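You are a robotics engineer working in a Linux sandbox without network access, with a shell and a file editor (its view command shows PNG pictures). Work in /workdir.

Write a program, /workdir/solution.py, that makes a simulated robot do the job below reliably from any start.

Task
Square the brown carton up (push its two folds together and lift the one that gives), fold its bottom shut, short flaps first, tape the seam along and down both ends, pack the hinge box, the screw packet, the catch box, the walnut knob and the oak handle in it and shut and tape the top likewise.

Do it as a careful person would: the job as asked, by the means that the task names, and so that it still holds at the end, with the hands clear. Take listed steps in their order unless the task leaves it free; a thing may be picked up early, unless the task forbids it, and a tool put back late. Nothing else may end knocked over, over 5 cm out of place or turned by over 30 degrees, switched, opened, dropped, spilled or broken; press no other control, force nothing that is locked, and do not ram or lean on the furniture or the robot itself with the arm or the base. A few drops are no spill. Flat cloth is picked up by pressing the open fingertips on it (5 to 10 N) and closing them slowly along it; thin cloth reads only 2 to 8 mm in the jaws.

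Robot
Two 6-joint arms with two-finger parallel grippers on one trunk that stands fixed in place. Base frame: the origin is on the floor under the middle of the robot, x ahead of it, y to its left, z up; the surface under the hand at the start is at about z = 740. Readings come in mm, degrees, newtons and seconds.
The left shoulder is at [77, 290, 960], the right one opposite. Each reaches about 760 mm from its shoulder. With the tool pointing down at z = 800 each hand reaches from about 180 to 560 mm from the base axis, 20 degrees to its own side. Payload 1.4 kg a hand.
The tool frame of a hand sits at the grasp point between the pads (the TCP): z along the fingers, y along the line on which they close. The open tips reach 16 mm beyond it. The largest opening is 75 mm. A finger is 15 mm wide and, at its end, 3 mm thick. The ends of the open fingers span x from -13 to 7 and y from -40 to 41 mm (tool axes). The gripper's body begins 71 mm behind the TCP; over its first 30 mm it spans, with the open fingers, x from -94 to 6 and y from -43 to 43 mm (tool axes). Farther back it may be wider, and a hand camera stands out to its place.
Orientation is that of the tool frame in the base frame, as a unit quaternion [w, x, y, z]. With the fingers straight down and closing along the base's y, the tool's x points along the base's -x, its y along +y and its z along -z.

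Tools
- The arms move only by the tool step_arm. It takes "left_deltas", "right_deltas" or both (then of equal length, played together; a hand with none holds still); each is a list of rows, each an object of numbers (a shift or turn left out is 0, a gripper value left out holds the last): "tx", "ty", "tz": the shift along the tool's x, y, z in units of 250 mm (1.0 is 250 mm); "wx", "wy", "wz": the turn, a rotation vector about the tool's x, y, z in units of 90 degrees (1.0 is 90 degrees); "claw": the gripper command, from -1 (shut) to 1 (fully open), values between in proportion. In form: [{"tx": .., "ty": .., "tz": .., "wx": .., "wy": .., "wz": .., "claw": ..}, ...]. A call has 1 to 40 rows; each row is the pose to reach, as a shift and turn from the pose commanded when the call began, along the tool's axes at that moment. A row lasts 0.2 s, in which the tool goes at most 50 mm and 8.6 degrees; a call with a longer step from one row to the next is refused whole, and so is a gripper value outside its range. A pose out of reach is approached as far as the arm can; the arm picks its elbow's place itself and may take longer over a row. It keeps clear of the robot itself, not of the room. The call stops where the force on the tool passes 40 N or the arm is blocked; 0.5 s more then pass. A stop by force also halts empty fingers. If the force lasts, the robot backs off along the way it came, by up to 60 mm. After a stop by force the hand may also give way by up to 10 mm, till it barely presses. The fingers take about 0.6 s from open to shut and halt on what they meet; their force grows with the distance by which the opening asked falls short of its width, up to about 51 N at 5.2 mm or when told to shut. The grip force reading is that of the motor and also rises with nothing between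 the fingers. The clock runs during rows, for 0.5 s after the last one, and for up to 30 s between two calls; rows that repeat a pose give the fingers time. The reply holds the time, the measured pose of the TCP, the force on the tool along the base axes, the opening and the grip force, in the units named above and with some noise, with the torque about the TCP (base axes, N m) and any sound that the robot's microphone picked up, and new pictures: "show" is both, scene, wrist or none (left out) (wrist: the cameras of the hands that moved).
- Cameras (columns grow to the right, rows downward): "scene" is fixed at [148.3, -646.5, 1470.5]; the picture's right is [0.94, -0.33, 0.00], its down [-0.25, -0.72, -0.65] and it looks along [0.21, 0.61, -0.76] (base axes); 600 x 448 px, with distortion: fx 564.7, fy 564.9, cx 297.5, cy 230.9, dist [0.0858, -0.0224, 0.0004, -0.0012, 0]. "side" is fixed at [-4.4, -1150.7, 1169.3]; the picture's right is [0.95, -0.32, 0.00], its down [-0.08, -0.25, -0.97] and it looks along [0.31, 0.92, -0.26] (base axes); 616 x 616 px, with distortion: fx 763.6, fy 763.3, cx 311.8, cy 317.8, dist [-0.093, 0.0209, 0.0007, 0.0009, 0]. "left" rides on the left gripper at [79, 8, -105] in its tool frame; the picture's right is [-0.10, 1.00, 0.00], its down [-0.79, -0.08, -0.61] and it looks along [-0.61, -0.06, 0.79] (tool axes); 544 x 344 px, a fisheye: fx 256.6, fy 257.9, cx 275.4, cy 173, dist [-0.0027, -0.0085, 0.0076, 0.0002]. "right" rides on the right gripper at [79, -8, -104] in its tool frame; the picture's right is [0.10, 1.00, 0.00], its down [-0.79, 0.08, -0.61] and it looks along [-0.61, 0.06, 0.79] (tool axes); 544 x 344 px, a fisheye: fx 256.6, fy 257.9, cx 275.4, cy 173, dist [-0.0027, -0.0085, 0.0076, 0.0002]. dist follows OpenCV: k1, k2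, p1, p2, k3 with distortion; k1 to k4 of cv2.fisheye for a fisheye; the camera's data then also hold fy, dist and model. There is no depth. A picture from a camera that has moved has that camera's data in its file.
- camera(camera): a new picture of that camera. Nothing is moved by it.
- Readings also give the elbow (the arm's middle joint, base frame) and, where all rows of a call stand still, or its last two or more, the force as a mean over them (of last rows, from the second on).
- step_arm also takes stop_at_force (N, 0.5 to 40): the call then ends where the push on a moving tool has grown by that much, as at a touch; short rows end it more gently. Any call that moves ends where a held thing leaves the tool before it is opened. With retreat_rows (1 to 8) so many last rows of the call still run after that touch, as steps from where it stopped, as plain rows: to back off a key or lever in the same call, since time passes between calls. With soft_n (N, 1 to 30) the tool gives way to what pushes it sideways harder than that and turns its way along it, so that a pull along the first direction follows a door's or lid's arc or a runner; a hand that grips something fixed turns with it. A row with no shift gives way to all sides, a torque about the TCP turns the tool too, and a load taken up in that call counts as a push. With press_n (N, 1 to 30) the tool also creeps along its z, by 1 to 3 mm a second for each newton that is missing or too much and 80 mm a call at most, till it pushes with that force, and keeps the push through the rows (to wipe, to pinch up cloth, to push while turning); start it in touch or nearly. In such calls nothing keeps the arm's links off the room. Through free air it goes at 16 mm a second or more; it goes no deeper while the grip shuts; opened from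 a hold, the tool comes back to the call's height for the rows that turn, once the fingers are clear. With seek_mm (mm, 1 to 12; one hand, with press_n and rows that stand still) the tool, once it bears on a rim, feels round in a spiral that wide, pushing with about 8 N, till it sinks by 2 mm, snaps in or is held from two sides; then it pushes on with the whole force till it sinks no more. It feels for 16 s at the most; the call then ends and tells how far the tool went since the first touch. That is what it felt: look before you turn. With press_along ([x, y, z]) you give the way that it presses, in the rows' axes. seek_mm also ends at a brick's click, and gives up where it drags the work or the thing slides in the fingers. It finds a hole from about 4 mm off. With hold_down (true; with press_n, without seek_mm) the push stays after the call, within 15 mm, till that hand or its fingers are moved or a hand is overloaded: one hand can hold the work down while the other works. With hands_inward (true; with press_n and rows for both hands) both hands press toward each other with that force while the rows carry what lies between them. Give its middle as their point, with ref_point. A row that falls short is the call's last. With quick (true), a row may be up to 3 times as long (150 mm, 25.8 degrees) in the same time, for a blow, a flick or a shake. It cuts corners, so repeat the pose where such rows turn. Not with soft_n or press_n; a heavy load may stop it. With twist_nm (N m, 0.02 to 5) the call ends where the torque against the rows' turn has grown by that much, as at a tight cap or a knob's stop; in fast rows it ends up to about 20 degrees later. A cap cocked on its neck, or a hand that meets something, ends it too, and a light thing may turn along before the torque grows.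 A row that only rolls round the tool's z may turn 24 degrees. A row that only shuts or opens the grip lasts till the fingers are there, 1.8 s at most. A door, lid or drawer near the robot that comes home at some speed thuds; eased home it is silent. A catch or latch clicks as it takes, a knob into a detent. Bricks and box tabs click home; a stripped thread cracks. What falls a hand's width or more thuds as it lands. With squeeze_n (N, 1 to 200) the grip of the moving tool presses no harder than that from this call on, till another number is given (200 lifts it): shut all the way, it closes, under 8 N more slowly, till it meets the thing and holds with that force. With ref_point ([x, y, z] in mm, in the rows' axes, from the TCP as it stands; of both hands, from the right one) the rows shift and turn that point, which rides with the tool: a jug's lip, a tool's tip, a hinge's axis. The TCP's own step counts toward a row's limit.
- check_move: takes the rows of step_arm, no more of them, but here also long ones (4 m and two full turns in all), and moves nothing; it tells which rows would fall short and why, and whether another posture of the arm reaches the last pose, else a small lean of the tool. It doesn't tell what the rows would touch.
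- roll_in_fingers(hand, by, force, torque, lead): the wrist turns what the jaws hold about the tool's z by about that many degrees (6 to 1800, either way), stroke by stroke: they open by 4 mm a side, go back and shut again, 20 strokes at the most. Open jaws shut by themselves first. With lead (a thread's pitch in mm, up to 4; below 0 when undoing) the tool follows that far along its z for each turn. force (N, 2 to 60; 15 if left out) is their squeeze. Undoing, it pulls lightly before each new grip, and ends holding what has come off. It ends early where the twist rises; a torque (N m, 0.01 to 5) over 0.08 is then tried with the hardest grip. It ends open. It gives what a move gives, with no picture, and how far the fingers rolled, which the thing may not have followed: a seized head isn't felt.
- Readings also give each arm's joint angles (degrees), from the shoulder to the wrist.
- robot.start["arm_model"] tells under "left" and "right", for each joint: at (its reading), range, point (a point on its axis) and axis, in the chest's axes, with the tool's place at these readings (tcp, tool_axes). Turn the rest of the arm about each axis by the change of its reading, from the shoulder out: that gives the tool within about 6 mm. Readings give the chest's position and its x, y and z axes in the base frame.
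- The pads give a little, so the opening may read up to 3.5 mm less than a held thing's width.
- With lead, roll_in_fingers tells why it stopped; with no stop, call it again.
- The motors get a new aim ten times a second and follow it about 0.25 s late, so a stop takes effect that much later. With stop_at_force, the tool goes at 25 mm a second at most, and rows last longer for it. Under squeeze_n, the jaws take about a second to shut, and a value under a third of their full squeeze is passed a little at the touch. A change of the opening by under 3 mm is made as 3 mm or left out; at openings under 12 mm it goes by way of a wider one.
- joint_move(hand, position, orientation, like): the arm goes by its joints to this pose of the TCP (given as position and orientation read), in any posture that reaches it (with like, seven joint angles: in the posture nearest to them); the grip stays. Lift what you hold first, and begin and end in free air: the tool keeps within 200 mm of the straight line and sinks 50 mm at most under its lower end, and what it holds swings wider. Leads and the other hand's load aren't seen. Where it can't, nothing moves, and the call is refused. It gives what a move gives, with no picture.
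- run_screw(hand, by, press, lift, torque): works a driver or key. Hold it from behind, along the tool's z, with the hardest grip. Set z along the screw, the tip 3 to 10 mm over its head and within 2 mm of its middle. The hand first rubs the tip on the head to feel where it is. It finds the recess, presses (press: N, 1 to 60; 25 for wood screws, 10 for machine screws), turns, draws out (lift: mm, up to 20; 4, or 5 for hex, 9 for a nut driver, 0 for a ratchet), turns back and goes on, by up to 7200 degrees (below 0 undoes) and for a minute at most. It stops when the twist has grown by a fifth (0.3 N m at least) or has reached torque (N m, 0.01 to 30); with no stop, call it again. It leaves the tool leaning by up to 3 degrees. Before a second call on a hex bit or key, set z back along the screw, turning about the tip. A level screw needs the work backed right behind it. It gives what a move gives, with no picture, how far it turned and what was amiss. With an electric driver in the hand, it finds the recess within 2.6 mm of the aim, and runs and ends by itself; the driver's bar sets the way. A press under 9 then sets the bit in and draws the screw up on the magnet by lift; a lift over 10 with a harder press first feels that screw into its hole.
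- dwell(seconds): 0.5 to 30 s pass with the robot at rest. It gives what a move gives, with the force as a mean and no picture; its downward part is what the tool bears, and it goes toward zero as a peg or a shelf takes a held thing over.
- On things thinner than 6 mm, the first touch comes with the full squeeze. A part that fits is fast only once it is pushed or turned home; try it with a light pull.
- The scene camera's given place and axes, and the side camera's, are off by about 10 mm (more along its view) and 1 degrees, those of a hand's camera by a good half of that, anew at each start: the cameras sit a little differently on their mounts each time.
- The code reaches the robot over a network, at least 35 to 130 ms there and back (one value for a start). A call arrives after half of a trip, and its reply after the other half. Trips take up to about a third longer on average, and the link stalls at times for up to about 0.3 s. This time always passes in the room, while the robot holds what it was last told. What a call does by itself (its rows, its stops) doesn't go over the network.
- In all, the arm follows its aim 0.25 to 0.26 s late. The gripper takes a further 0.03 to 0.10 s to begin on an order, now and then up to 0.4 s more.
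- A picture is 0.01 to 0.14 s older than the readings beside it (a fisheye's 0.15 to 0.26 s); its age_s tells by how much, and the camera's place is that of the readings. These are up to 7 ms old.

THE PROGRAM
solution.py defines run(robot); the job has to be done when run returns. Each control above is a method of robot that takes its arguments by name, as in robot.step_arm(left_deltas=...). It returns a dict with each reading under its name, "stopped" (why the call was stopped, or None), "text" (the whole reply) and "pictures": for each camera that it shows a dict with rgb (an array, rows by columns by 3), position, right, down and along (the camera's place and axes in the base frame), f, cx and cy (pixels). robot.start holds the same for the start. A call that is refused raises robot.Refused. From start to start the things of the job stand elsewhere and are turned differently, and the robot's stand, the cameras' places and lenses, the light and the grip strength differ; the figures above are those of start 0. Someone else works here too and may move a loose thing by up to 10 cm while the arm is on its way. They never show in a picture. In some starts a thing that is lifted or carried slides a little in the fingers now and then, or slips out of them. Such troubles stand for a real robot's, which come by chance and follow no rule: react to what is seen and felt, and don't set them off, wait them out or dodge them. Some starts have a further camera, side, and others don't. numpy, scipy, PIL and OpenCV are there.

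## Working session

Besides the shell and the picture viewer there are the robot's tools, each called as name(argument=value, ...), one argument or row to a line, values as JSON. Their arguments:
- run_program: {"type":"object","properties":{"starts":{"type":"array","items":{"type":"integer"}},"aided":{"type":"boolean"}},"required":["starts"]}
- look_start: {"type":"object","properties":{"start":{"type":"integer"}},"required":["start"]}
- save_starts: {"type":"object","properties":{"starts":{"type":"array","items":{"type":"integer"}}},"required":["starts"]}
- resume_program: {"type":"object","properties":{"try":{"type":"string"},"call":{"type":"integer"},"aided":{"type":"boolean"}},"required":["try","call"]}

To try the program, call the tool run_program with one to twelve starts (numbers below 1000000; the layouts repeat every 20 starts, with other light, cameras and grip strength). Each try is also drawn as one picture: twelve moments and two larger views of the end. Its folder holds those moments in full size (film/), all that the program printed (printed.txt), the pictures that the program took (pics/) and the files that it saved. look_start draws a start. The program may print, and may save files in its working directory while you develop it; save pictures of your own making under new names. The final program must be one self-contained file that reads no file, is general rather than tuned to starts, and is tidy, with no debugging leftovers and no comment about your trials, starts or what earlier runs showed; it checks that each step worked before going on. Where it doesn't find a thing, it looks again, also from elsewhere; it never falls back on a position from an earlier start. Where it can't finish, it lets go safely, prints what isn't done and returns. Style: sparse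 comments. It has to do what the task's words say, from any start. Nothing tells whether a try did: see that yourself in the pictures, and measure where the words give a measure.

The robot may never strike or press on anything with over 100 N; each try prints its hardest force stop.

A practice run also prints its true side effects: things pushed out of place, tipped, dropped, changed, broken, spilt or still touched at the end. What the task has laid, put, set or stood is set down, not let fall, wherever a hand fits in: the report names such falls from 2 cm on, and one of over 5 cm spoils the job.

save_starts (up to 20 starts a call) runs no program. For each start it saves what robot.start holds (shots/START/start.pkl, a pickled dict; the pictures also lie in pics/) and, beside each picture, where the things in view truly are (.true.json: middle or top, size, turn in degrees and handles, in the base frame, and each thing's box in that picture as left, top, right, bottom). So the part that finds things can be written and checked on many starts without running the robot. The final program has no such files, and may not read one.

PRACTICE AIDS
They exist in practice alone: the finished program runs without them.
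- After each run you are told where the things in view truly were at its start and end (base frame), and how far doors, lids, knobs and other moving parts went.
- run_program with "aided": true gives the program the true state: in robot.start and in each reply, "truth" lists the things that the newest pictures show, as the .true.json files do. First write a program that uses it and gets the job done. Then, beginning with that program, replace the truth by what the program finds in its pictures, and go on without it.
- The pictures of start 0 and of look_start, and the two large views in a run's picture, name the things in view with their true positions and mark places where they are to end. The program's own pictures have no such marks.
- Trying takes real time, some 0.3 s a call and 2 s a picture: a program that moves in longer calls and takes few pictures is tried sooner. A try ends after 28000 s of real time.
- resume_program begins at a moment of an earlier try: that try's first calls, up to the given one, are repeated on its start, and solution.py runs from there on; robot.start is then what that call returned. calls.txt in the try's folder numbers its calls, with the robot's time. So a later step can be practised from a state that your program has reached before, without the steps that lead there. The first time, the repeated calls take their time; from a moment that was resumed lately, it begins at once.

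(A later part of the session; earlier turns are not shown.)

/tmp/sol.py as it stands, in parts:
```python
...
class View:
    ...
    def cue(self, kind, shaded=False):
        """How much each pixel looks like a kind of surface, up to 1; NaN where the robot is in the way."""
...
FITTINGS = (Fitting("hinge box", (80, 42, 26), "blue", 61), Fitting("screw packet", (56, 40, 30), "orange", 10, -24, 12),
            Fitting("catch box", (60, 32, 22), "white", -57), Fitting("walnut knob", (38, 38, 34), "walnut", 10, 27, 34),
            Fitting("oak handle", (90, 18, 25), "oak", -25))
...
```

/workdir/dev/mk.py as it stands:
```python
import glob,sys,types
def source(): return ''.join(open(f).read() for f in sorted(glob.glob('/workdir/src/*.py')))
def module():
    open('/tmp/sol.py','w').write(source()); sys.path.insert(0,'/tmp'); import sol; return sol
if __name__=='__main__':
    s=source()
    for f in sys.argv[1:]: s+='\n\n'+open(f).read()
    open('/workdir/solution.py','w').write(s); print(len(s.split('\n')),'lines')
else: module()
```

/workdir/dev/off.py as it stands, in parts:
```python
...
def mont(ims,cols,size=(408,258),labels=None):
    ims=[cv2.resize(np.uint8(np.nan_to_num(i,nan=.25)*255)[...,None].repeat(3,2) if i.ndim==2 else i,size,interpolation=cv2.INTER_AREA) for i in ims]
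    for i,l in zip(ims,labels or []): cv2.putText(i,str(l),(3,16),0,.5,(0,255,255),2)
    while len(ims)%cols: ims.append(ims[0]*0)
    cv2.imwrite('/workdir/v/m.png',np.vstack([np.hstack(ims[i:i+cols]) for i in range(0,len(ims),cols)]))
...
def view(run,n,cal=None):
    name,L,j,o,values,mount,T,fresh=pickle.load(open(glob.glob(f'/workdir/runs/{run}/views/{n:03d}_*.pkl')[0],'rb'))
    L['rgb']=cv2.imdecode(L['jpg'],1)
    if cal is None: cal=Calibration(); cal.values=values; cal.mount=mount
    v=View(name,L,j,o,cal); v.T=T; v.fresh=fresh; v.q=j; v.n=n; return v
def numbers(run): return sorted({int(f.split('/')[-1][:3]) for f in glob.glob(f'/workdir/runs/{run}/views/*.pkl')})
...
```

```bash
cd /workdir && sed -n '/def take_gun/,/def grasp_of/p' src/80_job.py
```

```text
    def take_gun(self, grip):
        rig, survey = self.rig, self.survey
        for _ in range(4):
            before = survey.gun
            rig.travel(right=grip.aim(before, 90, 60))
            state, agreement, _ = match_gun([rig.look("right")], before, 24, before[3:])
            if agreement < 0.5:
                survey.find_gun()
            else:
                survey.note_gun(state)
                if norm(state[:2] - before[:2]) < 12:
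                    break
        rig.glide(step=15, right=[grip.aim(survey.gun, up, 60) for up in (50, 0)])
        held = rig.grip("right", 0, 200 if grip.firm else 10)
        LOG("gun held", rig.opening["right"], rig.force["right"])
        if not 17 < held < abs(grip.axes[:, 1]) @ (0, 22, 32) + 5:
            raise Failed("the gun's handle is not between the fingers")
        if self.gun_home is None:
            self.gun_home = survey.gun
        rig.load["right"], self.gun_grip = grip.load, grip
        del rig.room["gun"]

    def lay_gun(self, state):
        rig, grip = self.rig, self.gun_grip
        rig.glide(step=8, right=[grip.aim(state, 15 * grip.firm), grip.aim(state, 1)])
        rig.load["right"] = None
        rig.glide(right=grip.aim(state, 1))
        LOG("gun laid", rig.force["right"])
        rig.grip("right", 60)
        rig.glide(step=20, right=grip.aim(state, 90, 60))
        self.survey.note_gun(state)

    def shift_gun(self, goal):
        """Lay the gun elsewhere, by a grip that suits both places. If it has to be held askew, it is slid nearer."""
        rig, survey = self.rig, self.survey

        def way(grip):
            change = np.r_[goal[:2] - survey.gun[:2], wrap(goal[2] - survey.gun[2]) * grip.firm, 0]
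            return [survey.gun + share * change for share in np.linspace(0, 1, 5)]

        def spare(grip):
            states = way(grip)
            return min(self.spare({"right": [grip.aim(state, up, 60) for state in states[::4] for up in (0, 90)]}, "gun"),
                       self.spare({"right": [grip.aim(state, 30) for state in states[1:]]}, "gun", load=grip.load),
                       rig.ease("right", grip.aim(survey.gun, 0, 30), rig.room["gun"][1:]) + 8)

        firm, skew = ([grip.from_above(survey.gun) for grip in grips] for grips in (FIRM_GRIPS, SKEW_GRIPS))
        grip, room = choose(firm, spare)
        if room < 0:
            grip, room = choose(skew + firm, spare, 5)
        LOG("shift", goal, room, grip.axes[:, 2], grip.firm)
        self.take_gun(grip)
        states = way(grip)
        rig.glide(right=[grip.aim(state, 30 * grip.firm) for state in states])
        self.lay_gun(states[-1])
        if not grip.firm:
            survey.find_gun()

    def gun_place(self, poses):
        """The nearest way for the gun to rest in which the hand has room for its poses on it."""
        gun, solids = self.survey.gun, self.rig.obstacles("table", "gun")

        def spare(state):
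            return min(self.spare({"right": poses(state)}, "gun"),
                       *((distances(on_gun([*state[:3], roll], GUN_BALLS[:, :3]), solids) - GUN_BALLS[:, 3]).min() - 20
                         for roll in {0, state[3]}))

        origins = [gun] if self.gun_home is None else [gun, np.r_[self.gun_home[:2], gun[2:]]]
        states = [origin + change for origin in origins
                  for change in itertools.product(range(-90, 61, 30), (0, -25, 25), range(-180, 180, 5), [0])]
        goal, room = choose(sorted(states, key=lambda state: norm((state - gun) * (0.5, 0.5, 1, 1))), spare, 18)
        return gun if spare(gun) > min(4, room - 8) else goal

    def right_gun(self):
        """Roll a gun that has fallen the wrong way up by a quarter turn toward its plate."""
        rig, survey = self.rig, self.survey
        self.take_gun(ROLLING_GRIP.from_above(survey.gun))
        _, *rolling, back, up = rolling_poses(survey.gun)
        rig.load["right"] = None
        rig.glide(step=6, right=rolling)
        rig.grip("right", back.opening)
        rig.glide(right=[back, up])
        survey.find_gun()

    def hold_flaps_down(self):
        rig, box, angle = self.rig, self.box, min(self.survey.box[4::2])
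        span = np.clip(2 * FLAP * (1 - heading(angle)[0][1]) + 24, 50, 75)
        steps = [(50, 0, span), (28, 4, 50), (15, 10, 44)] if angle < 70 else [(4, 0)]
        self.approach(left=box.straddle(80, 0, span))
        rig.glide(step=8, left=[*(box.straddle(*step) for step in (*steps, (5, 17))), box.straddle(5, 20, push=2.5)])
        if abs(box.local(rig.where("left").point)[2] - 4) > 14:
            raise Failed("the flaps do not lie flat under the fingers")

    def roll(self, *steps, step=8):
        return self.rig.glide(step=step, spin=4, right=[self.box.roll(WORK_GRIP, *values) for values in steps])

    def roller(self):
        return self.box.local(self.rig.where("right", WORK_GRIP.local(ROLLER)).point)

    def start_tape(self):
        """Stick the tape's end on the far wall and roll it up over the edge."""
        self.rig.travel(right=self.box.roll(WORK_GRIP, 150, -20, 90, across=-30))
        for push in (-6, -8, -10):
            self.roll((130, -46, 90), step=15)
            self.roll((110, -46, 90, push))
            TAPE(self, "press")
            if "rip" in self.roll((110, -30, 90, push), (110, -5, 88, push + 2)):
                break
        else:
            raise Failed("the tape's end did not stick")
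        for up in range(10, 40, 6):
            TAPE(self, "wall")
            self.roll((107, up, 84, -2.5))
            if self.roller()[0] < 99 and self.roller()[2] > 9:
                break
        self.roll((92, max(up, 18), 80, -2, 1), (80, 17, 77, -2, 7), (55, 17, 74, -2, 12))
        TAPE(self, "top")
        if self.roller()[0] > 72 or abs(self.roller()[2] - 15) > 9:
            raise Failed("the gun's roller did not come up onto the seam")

    def run_tape(self):
        """Roll along the seam and over the near edge, the left hand changing its hold while the gun stands."""
        rig, box = self.rig, self.box
        rig.glide(step=20, left=[box.straddle(3, along=-36), box.straddle(30, along=-45, across=20),
                                 box.hold(-30, 60, 35, swing=35), box.hold(0, 48, 25)])
        rig.glide(step=8, left=box.hold(0, 48, 4, 14))
        steer = 0
        for along in (25, -6, -37, -68):
            steer -= 0.7 * self.roller()[1]
            self.roll((along, 15, 60 + along / 4, -2, 10, steer), step=10)
            LOG("seam", self.roller(), steer)
        TAPE(self, "passed")
        rig.glide(step=10, left=[box.hold(0, 48, 25), box.hold(45, 8, 25), box.hold(45, 8, 4, 14),
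                                 box.hold(45, 8, 4, 18, push=-2.5)])
        self.roll((-95, 12, 38, -2, 6, steer / 2), step=6)
        for along in range(-104, -150, -5):
            self.roll((along, 5, 35, 0, 2), step=6)
            if self.roller()[2] < 6:
                break

    def finish_tape(self):
        """Roll down the near wall, then tilt the gun till its blade cuts."""
        box = self.box
        self.roll((-108, -2, 34, 1, 2), (-108, -8, NEAR_RISE, 4, 2), (-108, -12, NEAR_RISE, 7, 2),
                  (-108, -41, NEAR_RISE, 7, 2), step=6)
        TAPE(self, "down")
        for rise in (60, 66, 72, 77):
            if "snap" in self.roll((-108, -42, rise, 6, 2)):
                break
        self.survey.box[4:], self.freshly_taped = 90, True
        self.roll((-140, -42, 55))
        self.rig.glide(step=25, left=[box.hold(45, 25, 30), box.hold(-10, 150, 80, swing=25)])
        self.roll((-130, 50, 60), (60, 50, 70, 0, 0, -80), step=25)

    def tape(self):
        rig, survey = self.rig, self.survey
        self.take_gun(WORK_GRIP)
        rig.glide(step=15, right=WORK_GRIP.aim(survey.gun, 90))
        self.hold_flaps_down()
        self.start_tape()
        self.run_tape()
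        self.finish_tape()
        rig.travel(right=WORK_GRIP.aim(survey.gun, 90))
        self.lay_gun(survey.gun)

    def smooth_end(self):
        """Wipe a loose end of tape down the near wall while the other hand backs the box."""
        box, stance = self.box, (60, 0)
        self.approach(left=box.end("left", stance, 0, 60, 10), right=box.end("right", stance, -10, 10, 45))
        self.rig.glide(step=8, right=[box.end("right", stance, -10, -25, gap) for gap in (20, 0)])
        strokes = (15, 6, 0), (-8, 6, 0), (-10, 0, 3), (-55, 0, 3), (-55, 0, 0), (-30, 40, 0)
        self.rig.glide(step=6, left=[box.end("left", stance, 0, *stroke) for stroke in strokes],
                       right=[box.end("right", stance, -10, -25, gap * (gap > 10), force) for _, gap, force in strokes])

    def check_tape(self):
        survey = self.survey
        survey.find_box()
        seam, near_end = survey.tape_seen(self.box)
        if seam and not near_end:
            self.smooth_end()
            survey.find_box()
            seam, near_end = survey.tape_seen(self.box)
        if seam and near_end and min(survey.box[4:]) > 55:
            self.taped.add(survey.form)
            survey.box[4:] = 90
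        self.freshly_taped = False

    # ------------------------------------------------------------ packing

    def grasp_of(self, fitting, state):
```

```bash
cd /workdir && ls runs/088_start72/pics | awk -F_ '$1>=146 && $1<=180' | grep png | tr '\n' ' '; ls runs/088_start72/film; sed -n 150,178p runs/088_start72/calls.txt | cut -c1-200; cat src/50_rig.py
```

```text
148_right.png 152_left.png 153_scene.png 156_left.png 157_right.png 158_scene.png 161_scene.png 164_right.png 166_left.png 167_scene.png 169_right.png 175_left.png 176_right.png 177_scene.png 00_0s.png
01_106s.png
02_181s.png
03_254s.png
04_356s.png
05_460s.png
06_686s.png
07_875s.png
08_1025s.png
09_1160s.png
10_1318s.png
11_1410s.png
150 325.4 s step_arm
151 325.5 s camera
152 325.6 s camera
153 325.7 s camera
154 330.9 s step_arm
155 336.6 s step_arm
156 338.2 s step_arm
157 340.8 s step_arm
158 340.8 s camera
159 343.4 s step_arm
160 345.2 s step_arm
161 348.0 s step_arm
162 348.1 s camera
163 350.5 s step_arm
164 352.4 s step_arm
165 355.6 s step_arm
166 355.7 s camera
167 358.1 s step_arm
168 358.2 s camera
169 362.0 s step_arm
170 364.4 s step_arm
171 368.0 s step_arm
172 374.4 s step_arm
173 377.8 s step_arm
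174 379.0 s step_arm
175 380.9 s step_arm
176 382.9 s step_arm
177 385.2 s step_arm
178 388.0 s step_arm


# ---------------------------------------------------------------- moving the arms

class Aim(NamedTuple):
    """Where a point of the tool (the fingertips, or `at` in tool axes) truly is to be, and how hard it pushes."""

    point: np.ndarray
    axes: np.ndarray
    opening: float
    push: np.ndarray = np.zeros(3)
    at: np.ndarray = TIP * Z

    @property
    def tcp(self):
        return self.point - self.axes @ self.at

    def moved(self, shift):
        return self._replace(point=self.point + shift, push=0 * Z)

    def backed(self, distance):
        return self.moved(-distance * self.axes[:, 2])


class Load(NamedTuple):
    """What a hand holds: its width in the jaws, its weight and centre, and spheres that cover it (tool axes)."""

    width: float
    weight: float = 0
    centre: np.ndarray = np.zeros(3)
    balls: np.ndarray = np.zeros((0, 4))


def turn_between(a, b):
    return np.degrees(Rotation.from_matrix(b @ a.T).as_rotvec())


class Rig:
    """The two arms, commanded in true coordinates and kept clear of known obstacles."""

    def __init__(self, robot):
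        self.robot = robot
        self.calibration = Calibration()
        self.pose, self.joints, self.opening, self.force = {}, {}, {}, {}
        self.read(robot.start)
        self.command = dict(self.pose)
        self.asked = dict(self.opening)
        self.last = dict.fromkeys(HANDS)
        self.load = dict.fromkeys(HANDS)
        self.adrift = set()
        self.random = np.random.default_rng(0)
        self.room = {"table": [solid(0 * Z, -2e3, 2e3, -2e3, 2e3, -500, 0)],
                     "body": [solid(0 * Z, -300, 169, -500, 500, -500, 126), solid(0 * Z, -70, -20, -25, 25, 0, 900)]}

    def read(self, reply):
        for hand in HANDS:
            if hand + "_position" in reply:
                w, *xyz = reply[hand + "_orientation"]
                self.pose[hand] = vec(*reply[hand + "_position"]), Rotation.from_quat([*xyz, w]).as_matrix()
                self.joints[hand] = inverse(hand, *self.pose[hand])
                self.opening[hand] = reply[hand + "_opening"]
                self.force[hand] = vec(*reply[hand + "_wrist_force"])

    def look(self, name, lens=None):
        lens = lens or self.robot.camera(camera=name)["pictures"][name]
        return View(name, lens, self.joints, dict(self.opening), self.calibration)

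    def wait(self, seconds):
        self.read(self.robot.dwell(seconds=seconds))

    def posture(self, hand, aim):
        return inverse(hand, aim.tcp - self.calibration.arm(hand)[1], aim.axes)

    def aim_at(self, hand, q, opening):
        p, R = forward(hand, q)
        return Aim(p + self.calibration.arm(hand)[1] + TIP * R[:, 2], R, opening)

    def where(self, hand, at=TIP * Z):
        """The hand's true pose, from the readings."""
        q = self.joints[hand]
        lag = q - inverse(hand, *self.command[hand])
        outer = np.sign(lag) * np.maximum(abs(lag) - 0.3, 0) / SERVO_GIVE
        aim = self.aim_at(hand, q + self.calibration.arm(hand)[0] + sag(hand, q, outer), self.asked[hand])
        return aim._replace(point=aim.tcp + aim.axes @ at, at=at)

    def servo_angles(self, hand, aim, load):
        """The joint angles to ask for so that the soft arm ends at the aim."""
        q = self.posture(hand, aim)
        outer = torques(hand, q, aim.point, -aim.push) if aim.push.any() else 0
        if load:
            outer = outer + torques(hand, q, aim.tcp + aim.axes @ load.centre, -load.weight * Z)
        return q - self.calibration.arm(hand)[0] - sag(hand, q, outer) - SERVO_GIVE * outer

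    def order(self, hand, aim):
        q = self.servo_angles(hand, aim, self.load[hand])
        if joint_margin(q) < -4:
            raise Failed(f"a pose is out of the {hand} arm's reach")
        return forward(hand, np.clip(q, LIMITS[0] + 4.2, LIMITS[1] - 4.2))

    def glide(self, step=12, spin=5, rest=2, squeeze=None, **paths):
        """Move one or both hands straight from aim to aim, in step with each other; gives the replies' text."""
        paths = {hand: [path] if isinstance(path, Aim) else path for hand, path in paths.items()}
        tracks = {hand: [] for hand in paths}
        now = {hand: self.last[hand] or self.where(hand) for hand in paths}
        for leg in zip(*paths.values()):
            rows = 1
            for hand, aim in zip(paths, leg):
                (p0, R0), (p1, R1) = (tracks[hand] or [self.command[hand]])[-1][:2], self.order(hand, aim)
                rows = max(rows, int(np.ceil(max(norm(p1 - p0) / step, norm(turn_between(R0, R1)) / spin))))
            for hand, aim in zip(paths, leg):
                old = now[hand]
                start, swing = old.tcp + old.axes @ aim.at, turn_between(old.axes, aim.axes)
                for t in np.arange(1, rows + 1) / rows:
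                    between = aim._replace(point=start + t * (aim.point - start), axes=turn_by(t * swing) @ old.axes,
                                           push=old.push + t * (aim.push - old.push))
                    tracks[hand].append((*self.order(hand, between), aim.opening))
                now[hand] = aim
        self.last.update(dict.fromkeys(paths))
        text = self.play({hand: track + track[-1:] * rest for hand, track in tracks.items()}, squeeze)
        self.last.update(now)
        return text

    def play(self, tracks, squeeze=None):
        """Run rows of poses and openings. A stop for a thing that left the fingers counts only if the load is gone."""
        text = ""
        while any(tracks.values()):
            tracks = self.bridged(tracks)
            heard, stop = self.send({hand: track[:40] for hand, track in tracks.items()}, squeeze)
            text, done = text + heard, 40
            if stop:
                if "left the tool" not in stop:
                    raise Failed(f"a move ended early: {stop}")
                self.send({hand: [(*self.pose[hand], self.asked[hand])] * 5 for hand in tracks if self.load[hand]})
                done = int(re.search(r"\d+", stop + " 40").group())
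            tracks = {hand: track[done:] or track[-1:] * bool(stop) for hand, track in tracks.items()}
        return text

    def bridged(self, tracks):
        """The tracks, led into by short steps from the poses last commanded."""
        gaps = {hand: (track[0][0] - self.command[hand][0], turn_between(self.command[hand][1], track[0][1]))
                for hand, track in tracks.items()}
        count = 1 + int(max(max(norm(shift) / 44, norm(swing) / 8) for shift, swing in gaps.values()))
        return {hand: [(self.command[hand][0] + t * shift, turn_by(t * swing) @ self.command[hand][1], tracks[hand][0][2])
                       for t in np.arange(1, count) / count] + tracks[hand] for hand, (shift, swing) in gaps.items()}

    def send(self, tracks, squeeze=None):
        if not tracks:
            return "", None
        arguments = {"squeeze_n": squeeze} if squeeze else {}
        for hand, track in tracks.items():
            p0, R0 = self.command[hand]
            rows = [np.r_[R0.T @ (p - p0) / 250, R0.T @ turn_between(R0, R) / 90, np.clip(width / 37.5 - 1, -1, 1)]
                    for p, R, width in track]
            arguments[hand + "_deltas"] = [dict(zip("tx ty tz wx wy wz claw".split(), row.tolist())) for row in rows]
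        try:
            reply = self.robot.step_arm(**arguments)
        except self.robot.Refused as refusal:
            raise Failed(f"a move was refused: {refusal}") from None
        self.read(reply)
        stop = reply["stopped"] or ("out of reach" if "short by" in reply["text"] else None)
        for hand, track in tracks.items():
            *self.command[hand], self.asked[hand] = track[-1]
        for hand in HANDS if reply["stopped"] else tracks if stop else ():
            self.command[hand], self.last[hand] = self.pose[hand], None
            self.adrift.add(hand)
        for hand, load in self.load.items():
            if load and self.opening[hand] < 0.4 * load.width:
                self.load[hand] = None
                raise Slipped(f"what the {hand} hand held slipped out")
        return reply["text"], stop

    def grip(self, hand, opening, squeeze=None):
        self.glide(rest=4, squeeze=squeeze, **{hand: (self.last[hand] or self.where(hand))._replace(opening=opening)})
        return self.opening[hand]

    def release(self, hand, opening):
        self.load[hand] = None
        self.grip(hand, opening)

    def settle(self, force=3, **aims):
        """Lower the hands till they bear on something; gives the aims at those heights."""
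        for _ in range(8):
            self.glide(step=5, **{hand: aim._replace(push=-force * Z) for hand, aim in aims.items()})
            drops = {hand: aim.point[2] - self.where(hand, aim.at).point[2] for hand, aim in aims.items()}
            aims = {hand: aim.moved(-drops[hand] * Z) for hand, aim in aims.items()}
            if max(drops.values()) < 1:
                return aims
        raise Failed("no surface was felt")

    def spheres(self, hand, q, opening, load=None):
        centres, radii = balls(hand, q, opening), BALL_RADII
        if load:
            p, R = forward(hand, q)
            centres, radii = np.vstack([p + load.balls[:, :3] @ R.T, centres]), np.r_[load.balls[:, 3], radii]
        return centres + self.calibration.arm(hand)[1], radii

    def obstacles(self, *without):
        return [part for name, parts in self.room.items() if name not in without for part in parts]

    def clearance(self, hand, q, opening, solids, load=None, other=None):
        centres, radii = self.spheres(hand, q, opening, load)
        own = norm(centres[:-10, None] - centres[-5:]) - radii[:-10, None] - radii[-5:]
        gaps = distances(centres[:-3], solids)
        if other is not None:
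            gaps = np.minimum(gaps, (norm(centres[:-3, None] - other[0]) - other[1]).min(axis=1) - 6)
        return min((gaps - radii[:-3]).min(), own.min() + 6)

    def ease(self, hand, aim, solids, load=None, other=None):
        """Room to spare at an aim, in mm, a degree short of a joint's limit counting as 2 mm."""
        q = self.posture(hand, aim)
        spare = 2 * (joint_margin(self.servo_angles(hand, aim, load)) - 4)
        return spare if spare < -30 else min(spare, self.clearance(hand, q, aim.opening, solids, load, other))

    def other_arm(self, hand):
        other = HANDS[hand == "left"]
        return self.spheres(other, self.posture(other, self.where(other)), self.opening[other], self.load[other])

    def route(self, hand, goal, opening):
        """Joint waypoints to a posture that keep clear of the room and the other arm."""
        start, solids, other = self.posture(hand, self.where(hand)), self.obstacles(), self.other_arm(hand)
        lever = vec(8, 8, 7, 4, 4, 3)

        def gap(q):
            return self.clearance(hand, q, opening, solids, self.load[hand], other)

        ends = [(start, gap(start) - 2), (goal, gap(goal) - 2)]

        def free(a, b):
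            count = int(norm((b - a) * lever) / 14) + 2
            for t in self.random.permutation(np.arange(1, count + 1)) / count:
                q = a + t * (b - a)
                if gap(q) < min(16, *[room + 0.1 * norm((q - end) * lever) for end, room in ends]):
                    return False
            return True

        def nearby(q, reach):
            change = reach * (self.random.normal(size=6) * vec(1, 0.7, 0.7, 1, 1, 1) - vec(0, 1, 0.3, 0.5, 0, 0))
            return np.clip(q + change, LIMITS[0] + 10, LIMITS[1] - 10)

        if free(start, goal):
            return [start, goal]
        onward, back = [[start]], [[goal]]
        for attempt in range(900):
            grown, facing = (onward, back) if attempt % 2 else (back, onward)
            branch = grown[self.random.integers(len(grown)) if attempt > 120 else 0]
            q = nearby(branch[-1], min(3 + attempt / 8, self.random.uniform(4, 25)))
            if free(branch[-1], q):
                grown.append(branch + [q])
                for twig in sorted(facing, key=lambda twig: norm((twig[-1] - q) * lever))[:6]:
                    if free(q, twig[-1]):
                        way = grown[-1] + twig[::-1]
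                        return way if attempt % 2 else way[::-1]
        raise Failed(f"no clear way for the {hand} arm")

    def travel(self, **aims):
        """Take each hand through free air to its aim, one after the other."""
        for hand, aim in aims.items():
            way = self.route(hand, self.posture(hand, aim), max(aim.opening, self.opening[hand]))
            postures = [a + t * (b - a) for a, b in zip(way, way[1:])
                        for t in np.linspace(0, 1, int(abs(b - a).max() / 9) + 2)[1:]]
            path = [self.aim_at(hand, q, aim.opening) for q in postures[:-1]] + [aim]
            self.glide(step=30 if self.load[hand] else 42, spin=7.5, rest=3, **{hand: path})
            if hand in self.adrift:
                self.anchor(hand)

    def anchor(self, hand):
        """After a move that ended early, make the commanded pose known again."""
        p, R = self.command[hand]
        x, y, z, w = Rotation.from_matrix(R).as_quat().tolist()
        try:
            self.read(self.robot.joint_move(hand=hand, position=p.tolist(), orientation=[w, x, y, z]))
            self.adrift.discard(hand)
        except self.robot.Refused:
            pass
```

```bash
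cd /workdir && cat > /tmp/a.py <<'E'
from off import *
ims=[]
for n in (255,295,335):
    v=view('088_start70',n)
    ims+= [v.lens['rgb'][...,::-1].copy(), v.cue(FITTINGS[0].cue,True), v.cue(FITTINGS[0].cue)]
    print(v.headroom, FITTINGS[0].cue)
mont(ims,3,(544,344))
E
dev/py /tmp/a.py
```

```text
0.5282983428268828 blue
0.5499581939011016 blue
0.4532875663071074 blue
```

View /workdir/v/m.png

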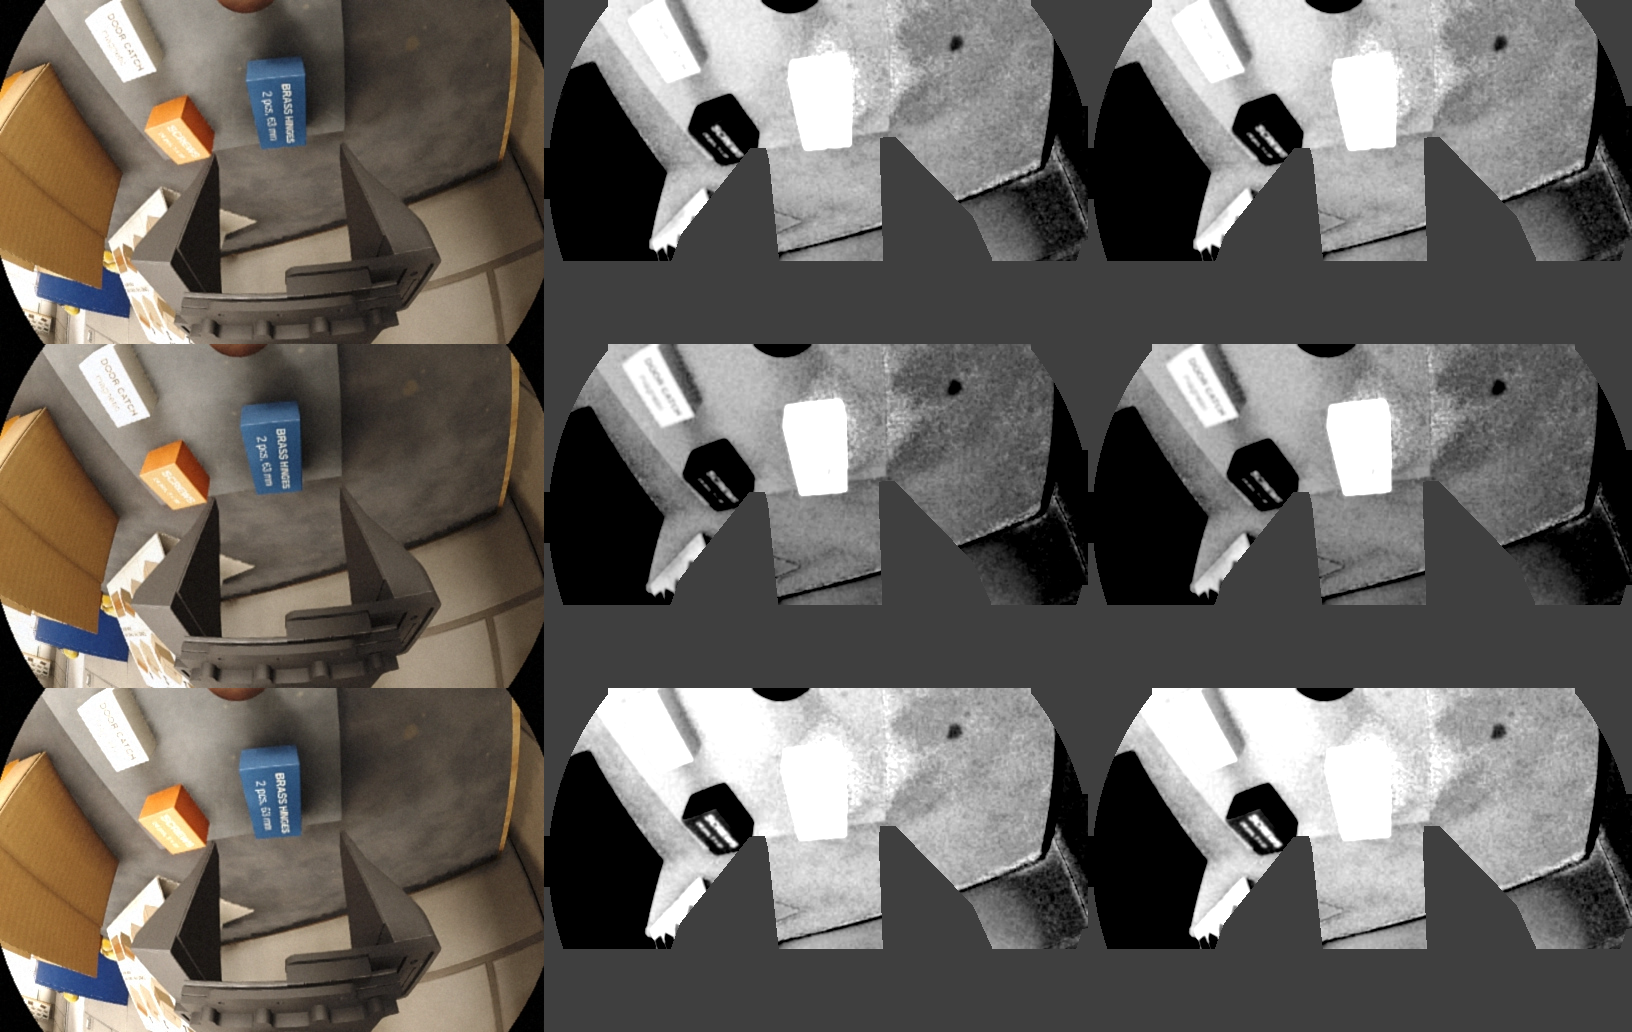

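```bash
cd /workdir && cat > /tmp/a.py <<'E'
from off import *
ims=[];L=[]
for n in "148_right 156_left 157_right 158_scene 161_scene 164_right 167_scene 169_right 177_scene".split():
    ims.append(cv2.imread(f'/workdir/runs/088_start72/pics/{n}.png')); L.append(n)
mont(ims,3,(544,380),L)
print([n for n in numbers('088_start72') if 144<n<180])
E
dev/py /tmp/a.py
```

```text
[146, 151, 152, 153]
```

View /workdir/v/m.png

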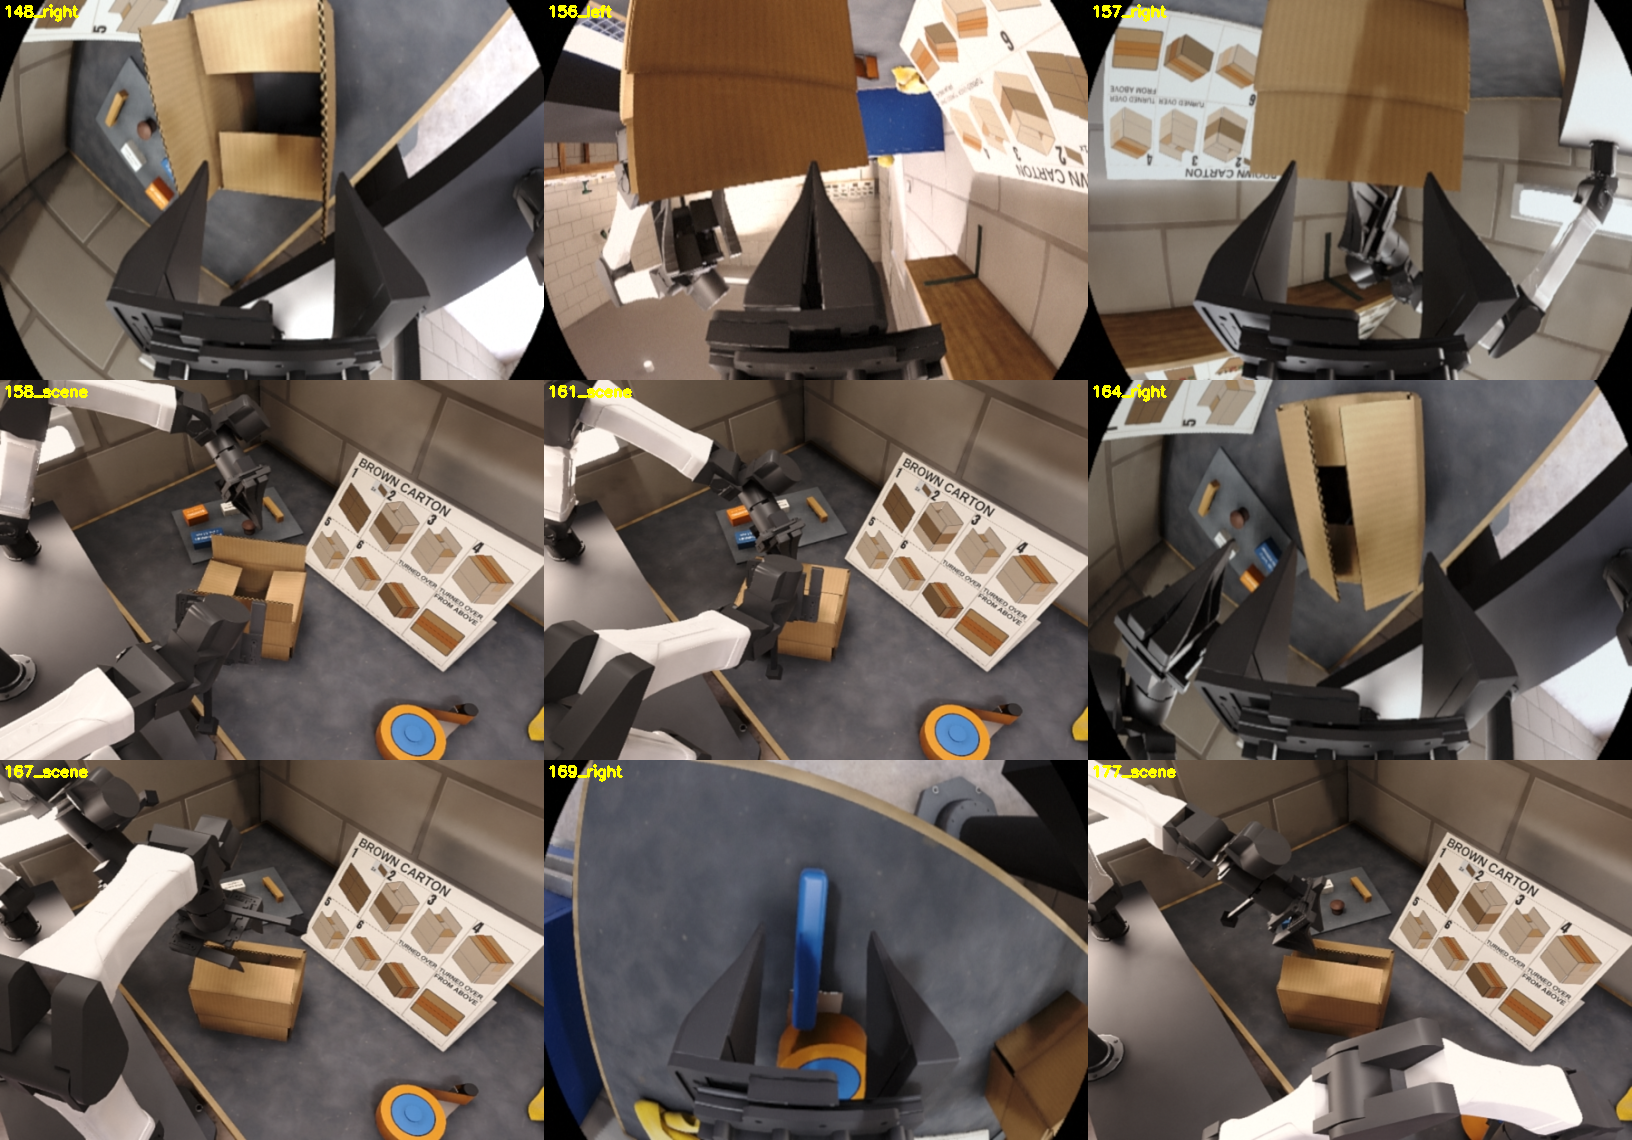

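```bash
cd /workdir && grep -E " gun \[|gun held|shift" runs/088_start72/log.txt | head -8 | cut -c1-150; for r in 088_start73 088_start78 088_start64; do grep -E " gun \[|gun held|press " runs/$r/log.txt | head -8 | cut -c1-170; done; cat dev/pc.py; sed -n '/^GUN_RESTS/,$p' src/45_shapes.py; sed -n '/^class GunGrip/,$p' src/70_moves.py; python3 dev/pc.py 088_start72 0 0 600 448 1 3 153 158 162 166 168
```

```text
45 gun [ 283. -565.  199.    0.] 0.47 0.00 | [450, -476, 769] 18 t0
49 gun [ 285. -565.  198.    0.] 0.58 -0.02 | [450, -476, 769] 18 t0
146 gun [ 286. -565.  198.    0.] 0.67 0.00 | [450, -476, 769] 18 t0
148 gun held 21.70 [-1.2  0.   3.1]
211 gun [ 415. -769.  102.  -90.] 0.45 0.11 | [457, -121, 975] 97 t83?
215 gun [ 337. -855.  178.  -90.] 0.40 0.17 [ 477. -973.  288. -180.] 0.45 0.12 | [457, -121, 975] 97 t83?
219 gun [ 468. -973.  289. -180.] 0.44 0.10 [ 404. -985.  269.   90.] 0.48 0.00 | [457, -121, 975] 97 t83?
221 gun [  14. -628.  200. -180.] 0.53 0.00 [ 189. -535.   16. -180.] 0.41 0.02 | [457, -121, 975] 97 t83?
43 gun [ 394. -609.  188.    0.] 0.43 -0.00 | [580, -549, 769] 7 t0
47 gun [ 574. -552.    6.    0.] 0.83 0.52 | [580, -549, 769] 7 t0
156 gun [ 578. -553.    6.    0.] 0.90 0.49 | [580, -549, 769] 7 t0
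158 gun held 22.00 [-1.7  0.   1. ]
166 gun [ 513. -582.   30.    0.] 0.66 0.37 | [520, -576, 769] 32 t0
168 gun held 21.80 [-1.   2.6 -0.4]
178 press [-27.6   0.3   5.2] [-0.7  1.3 19. ] [109.2  -0.4 -47.2] [ 6.3 -1.5 -4.7] 90 | C[353, -172, 854] y-43 t90 bb91 fb91 lb99 rb101 bt1? ft1? lt1 rt0? lw87 rw87 
421 gun [ 513. -583.   29.    0.] 0.68 0.49 | [520, -578, 769] 30 t0
44 gun [ 517. -520.    2.    0.] 0.95 0.09 | [512, -515, 769] 3 t0
48 gun [ 511. -521.    2.    0.] 0.94 0.57 | [512, -515, 769] 3 t0
158 gun [ 514. -519.    2.    0.] 0.96 0.55 | [512, -515, 769] 3 t0
160 gun held 21.90 [-0.5  0.3  0.7]
168 gun [ 510. -526.   31.    0.] 0.76 0.39 | [512, -521, 769] 32 t0
170 gun held 21.90 [-0.1  1.3  0.1]
181 press [-24.5   1.2   6.5] [ 0.5  0.  18.9] [110.6   0.4 -46.9] [ 7.2  0.3 -2.4] 90 | C[333, -152, 854] y-45 t90 bb91 fb91 lb100 rb100 bt-0? ft1? lt1 rt0? lw88 rw88 
422 gun [ 513. -529.   30.    0.] 0.83 0.43 | [513, -526, 769] 31 t0
47 gun [ 336. -507.  342.    0.] 0.74 0.40 | [334, -498, 769] -17 t0
51 gun [ 334. -505.  342.    0.] 0.79 0.36 | [334, -498, 769] -17 t0
161 gun [ 336. -505.  342.    0.] 0.95 0.59 | [334, -498, 769] -17 t0
163 gun held 21.80 [2.2 0.7 3.5]
170 gun [ 338. -507.   15.    0.] 0.74 0.04 | [338, -502, 769] 17 t0
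172 gun held 21.80 [-0.3  0.4  0.9]
183 press [-26.2  -1.1   5.4] [-0.3 -0.2 17.2] [112.5  -0.  -46.1] [ 4.7 -0.2 -4.3] 90 | C[322, -201, 854] y-49 t90 bb91 fb91 lb99 rb100 bt2? ft0? lt1 rt0? lw87 rw87 
426 gun [ 338. -510.   14.    0.] 0.80 0.03 | [338, -506, 769] 15 t0
"""pc.py run x0 y0 x1 y1 scale cols files... -> v/m.png (crops of pics/NNN_cam.png; -k = k-th last scene picture)"""
import sys,cv2,numpy as np,glob
run=sys.argv[1]; x0,y0,x1,y1=map(int,sys.argv[2:6]); s=float(sys.argv[6]); cols=int(sys.argv[7]); ims=[]
calls=open(f'/workdir/runs/{run}/calls.txt').read().split('\n')
cams=[int(l.split()[0]) for l in calls if l.endswith('camera')]
files=[f for f in sorted(glob.glob(f'/workdir/runs/{run}/pics/*.png'),key=lambda f:int(f.split('/')[-1].split('_')[0])) if not f.split('/')[-1].startswith('000')]
M=dict(zip(cams[::-1],files[::-1]))
for a in sys.argv[8:]:
    im=cv2.imread(M[int(a)])[y0:y1,x0:x1]; c=np.zeros((y1-y0,x1-x0,3),np.uint8); c[:im.shape[0],:im.shape[1]]=im
    c=cv2.resize(c,None,fx=s,fy=s,interpolation=cv2.INTER_CUBIC if s>1 else cv2.INTER_AREA); cv2.putText(c,a,(3,16),0,.5,(0,255,255),2); ims.append(c)
while len(ims)%cols: ims.append(ims[0]*0)
cv2.imwrite('/workdir/v/m.png',np.vstack([np.hstack(ims[i:i+cols]) for i in range(0,len(ims),cols)]))
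GUN_RESTS = {-180: 4, -90: 21, 0: 0, 90: 7}


def gun_axes(state):
    """State: x, y, yaw and roll. At 0 the gun lies on its plate; on its back or belly it rests with its nose raised."""
    rise = np.interp(state[3], *zip(*GUN_RESTS.items()))
    return turn(Z, state[2]) @ turn(Y, -rise) @ turn(X, state[3])


def on_gun(state, points):
    axes = gun_axes(state)
    height = ((GUN_PIVOT - np.vstack(GUN_PARTS)) @ axes[2]).max()
    return (points - GUN_PIVOT) @ axes.T + placed(state, np.r_[GUN_PIVOT[:2], height])


def gun_shape(state):
    """What is seen from above of the gun's blue parts: its handle and the hub of its roll."""
    parts = {0: np.vstack([GUN_HANDLE, GUN_HUB]), -180: np.minimum(GUN_HANDLE, (-42, 0, 58))}
    return on_gun(state, parts.get(state[3], GUN_HANDLE))


def roll_shape(state):
    return on_gun(state, np.maximum(GUN_ROLL, (-42, 20, 0)) if state[3] == -180 else GUN_ROLL)


def placard_shape(state):
    return placed(state, [[[-210, 0, 0], [210, 0, 0], [210, 96, 265], [-210, 96, 265]]])


class Fitting(NamedTuple):
    """A thing to pack, with its place on the box's floor and the lean of the hand that sets it there."""

    name: str
    size: tuple
    cue: str
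    along: float
    across: float = -13
    tilt: float = 18

    @property
    def turns(self):
        return (0,) if self.size[0] == self.size[1] else range(0, 180, 10)

    @property
    def rests(self):
        length, width, height = self.size
        return [self] if length == width else [self, self._replace(size=(length, height, width))]

    def shape(self, state):
        """State: x, y, yaw and the height of its foot above the table."""
        length, width, height = self.size
        if length == width:
            faces = np.vstack([drum(0, 0, 19, 20, 32), drum(0, 0, 13, 0, 6)[:12]])
        else:
            faces = block(-length / 2, length / 2, -width / 2, width / 2, 0, height)
        return placed(state, faces + state[3] * Z)


FITTINGS = (Fitting("hinge box", (80, 42, 26), "blue", 61), Fitting("screw packet", (56, 40, 30), "orange", 10, -24, 12),
            Fitting("catch box", (60, 32, 22), "white", -57), Fitting("walnut knob", (38, 38, 34), "walnut", 10, 27, 34),
            Fitting("oak handle", (90, 18, 25), "oak", -25))


def solid(state, x0, x1, y0, y1, z0, z1, tilt=0):
    """An obstacle: a box about a thing's foot, as centre, axes and half sizes."""
    axes = turn(Z, state[2]) @ turn(X, tilt)
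    return placed(state, 0 * Z) + axes @ vec(x0 + x1, y0 + y1, z0 + z1) / 2, axes, vec(x1 - x0, y1 - y0, z1 - z0) / 2


def distances(points, solids):
    """Signed distance from each point to the nearest of the solids."""
    centres, axes, halves = (np.array(part) for part in zip(*solids))
    beyond = abs((points - centres[:, None]) @ axes) - halves[:, None]
    return (norm(np.maximum(beyond, 0)) + np.minimum(beyond.max(axis=2), 0)).min(axis=0)


def bounds(state, faces, margin=0):
    points = (faces.reshape(-1, 3) - placed(state, 0 * Z)) @ turn(Z, state[2])
    return solid(state, *np.c_[points.min(axis=0) - margin, points.max(axis=0) + margin].ravel())


def gun_solids(state):
    return [bounds(state, on_gun(state, part)) for part in (GUN_HANDLE, GUN_ROLL, np.vstack([GUN_NOSE, GUN_NOSE - 50 * X]))]
class GunGrip(NamedTuple):
    """The tool's place and axes on the gun. A grip that is not firm only slides it."""

    point: np.ndarray
    axes: np.ndarray
    firm: bool = True

    def local(self, points):
        return (points - self.point) @ self.axes

    def aim(self, state, up=0, opening=0):
        return Aim(on_gun(state, self.point) + up * Z, gun_axes(state) @ self.axes, opening, at=0 * Z)

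    def from_above(self, state):
        """A gun that does not lie on its plate is taken far back, clear of it."""
        axes = gun_axes(state).T @ turn(Z, state[2]) @ self.axes
        return self._replace(point=GUN_PIVOT - 48 * X, axes=axes) if state[3] else self

    @property
    def load(self):
        return Load(22, 4.5 * self.firm, self.local(vec(20, 0, 29)), np.c_[self.local(GUN_BALLS[:, :3]), GUN_BALLS[:, 3]])


GUN_BALLS = np.array([[-135, -17, 29, 20], [-100, -17, 29, 20], [30, -10, 29, 30], [30, 34, 29, 30], [52, 12, 29, 30],
                      [8, 12, 29, 30], [90, -30, 29, 28], [128, -42, 29, 28]])
ROLLER = vec(138, -50, 29)
WORK_GRIP = GunGrip(vec(-58, -17, 25), lean(0, 16, 180))
ROLLING_GRIP = GunGrip(vec(-60, -17, 29), lean(0, 25))
FIRM_GRIPS = [*(GunGrip(vec(-51, -17, 33), lean(0, tilt)) for tilt in (15, 25, 35, 45, 5)),
              *(GunGrip(vec(-60, -17, 30), lean(0, tilt, 180)) for tilt in (15, 0, -20))]
SKEW_GRIPS = [GunGrip(vec(-100, -17, 33), turn(X, sway) @ grip.axes, False)
              for sway in (15, -15, 28, -28, 38, -38) for grip in FIRM_GRIPS]


def taking_poses(state):
    return [WORK_GRIP.aim(state, up, 60) for up in (90, 0)]


def rolling_poses(state):
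    grip = ROLLING_GRIP.from_above(state)
    rolling = [grip.aim(state - (0, 0, 0, roll), 2) for roll in np.linspace(0, 72 * np.sign(state[3]), 5)]
    back = rolling[-1].backed(45)._replace(opening=44)
    return [grip.aim(state, 90, 60), *rolling, back, back.moved(90 * Z)]
```

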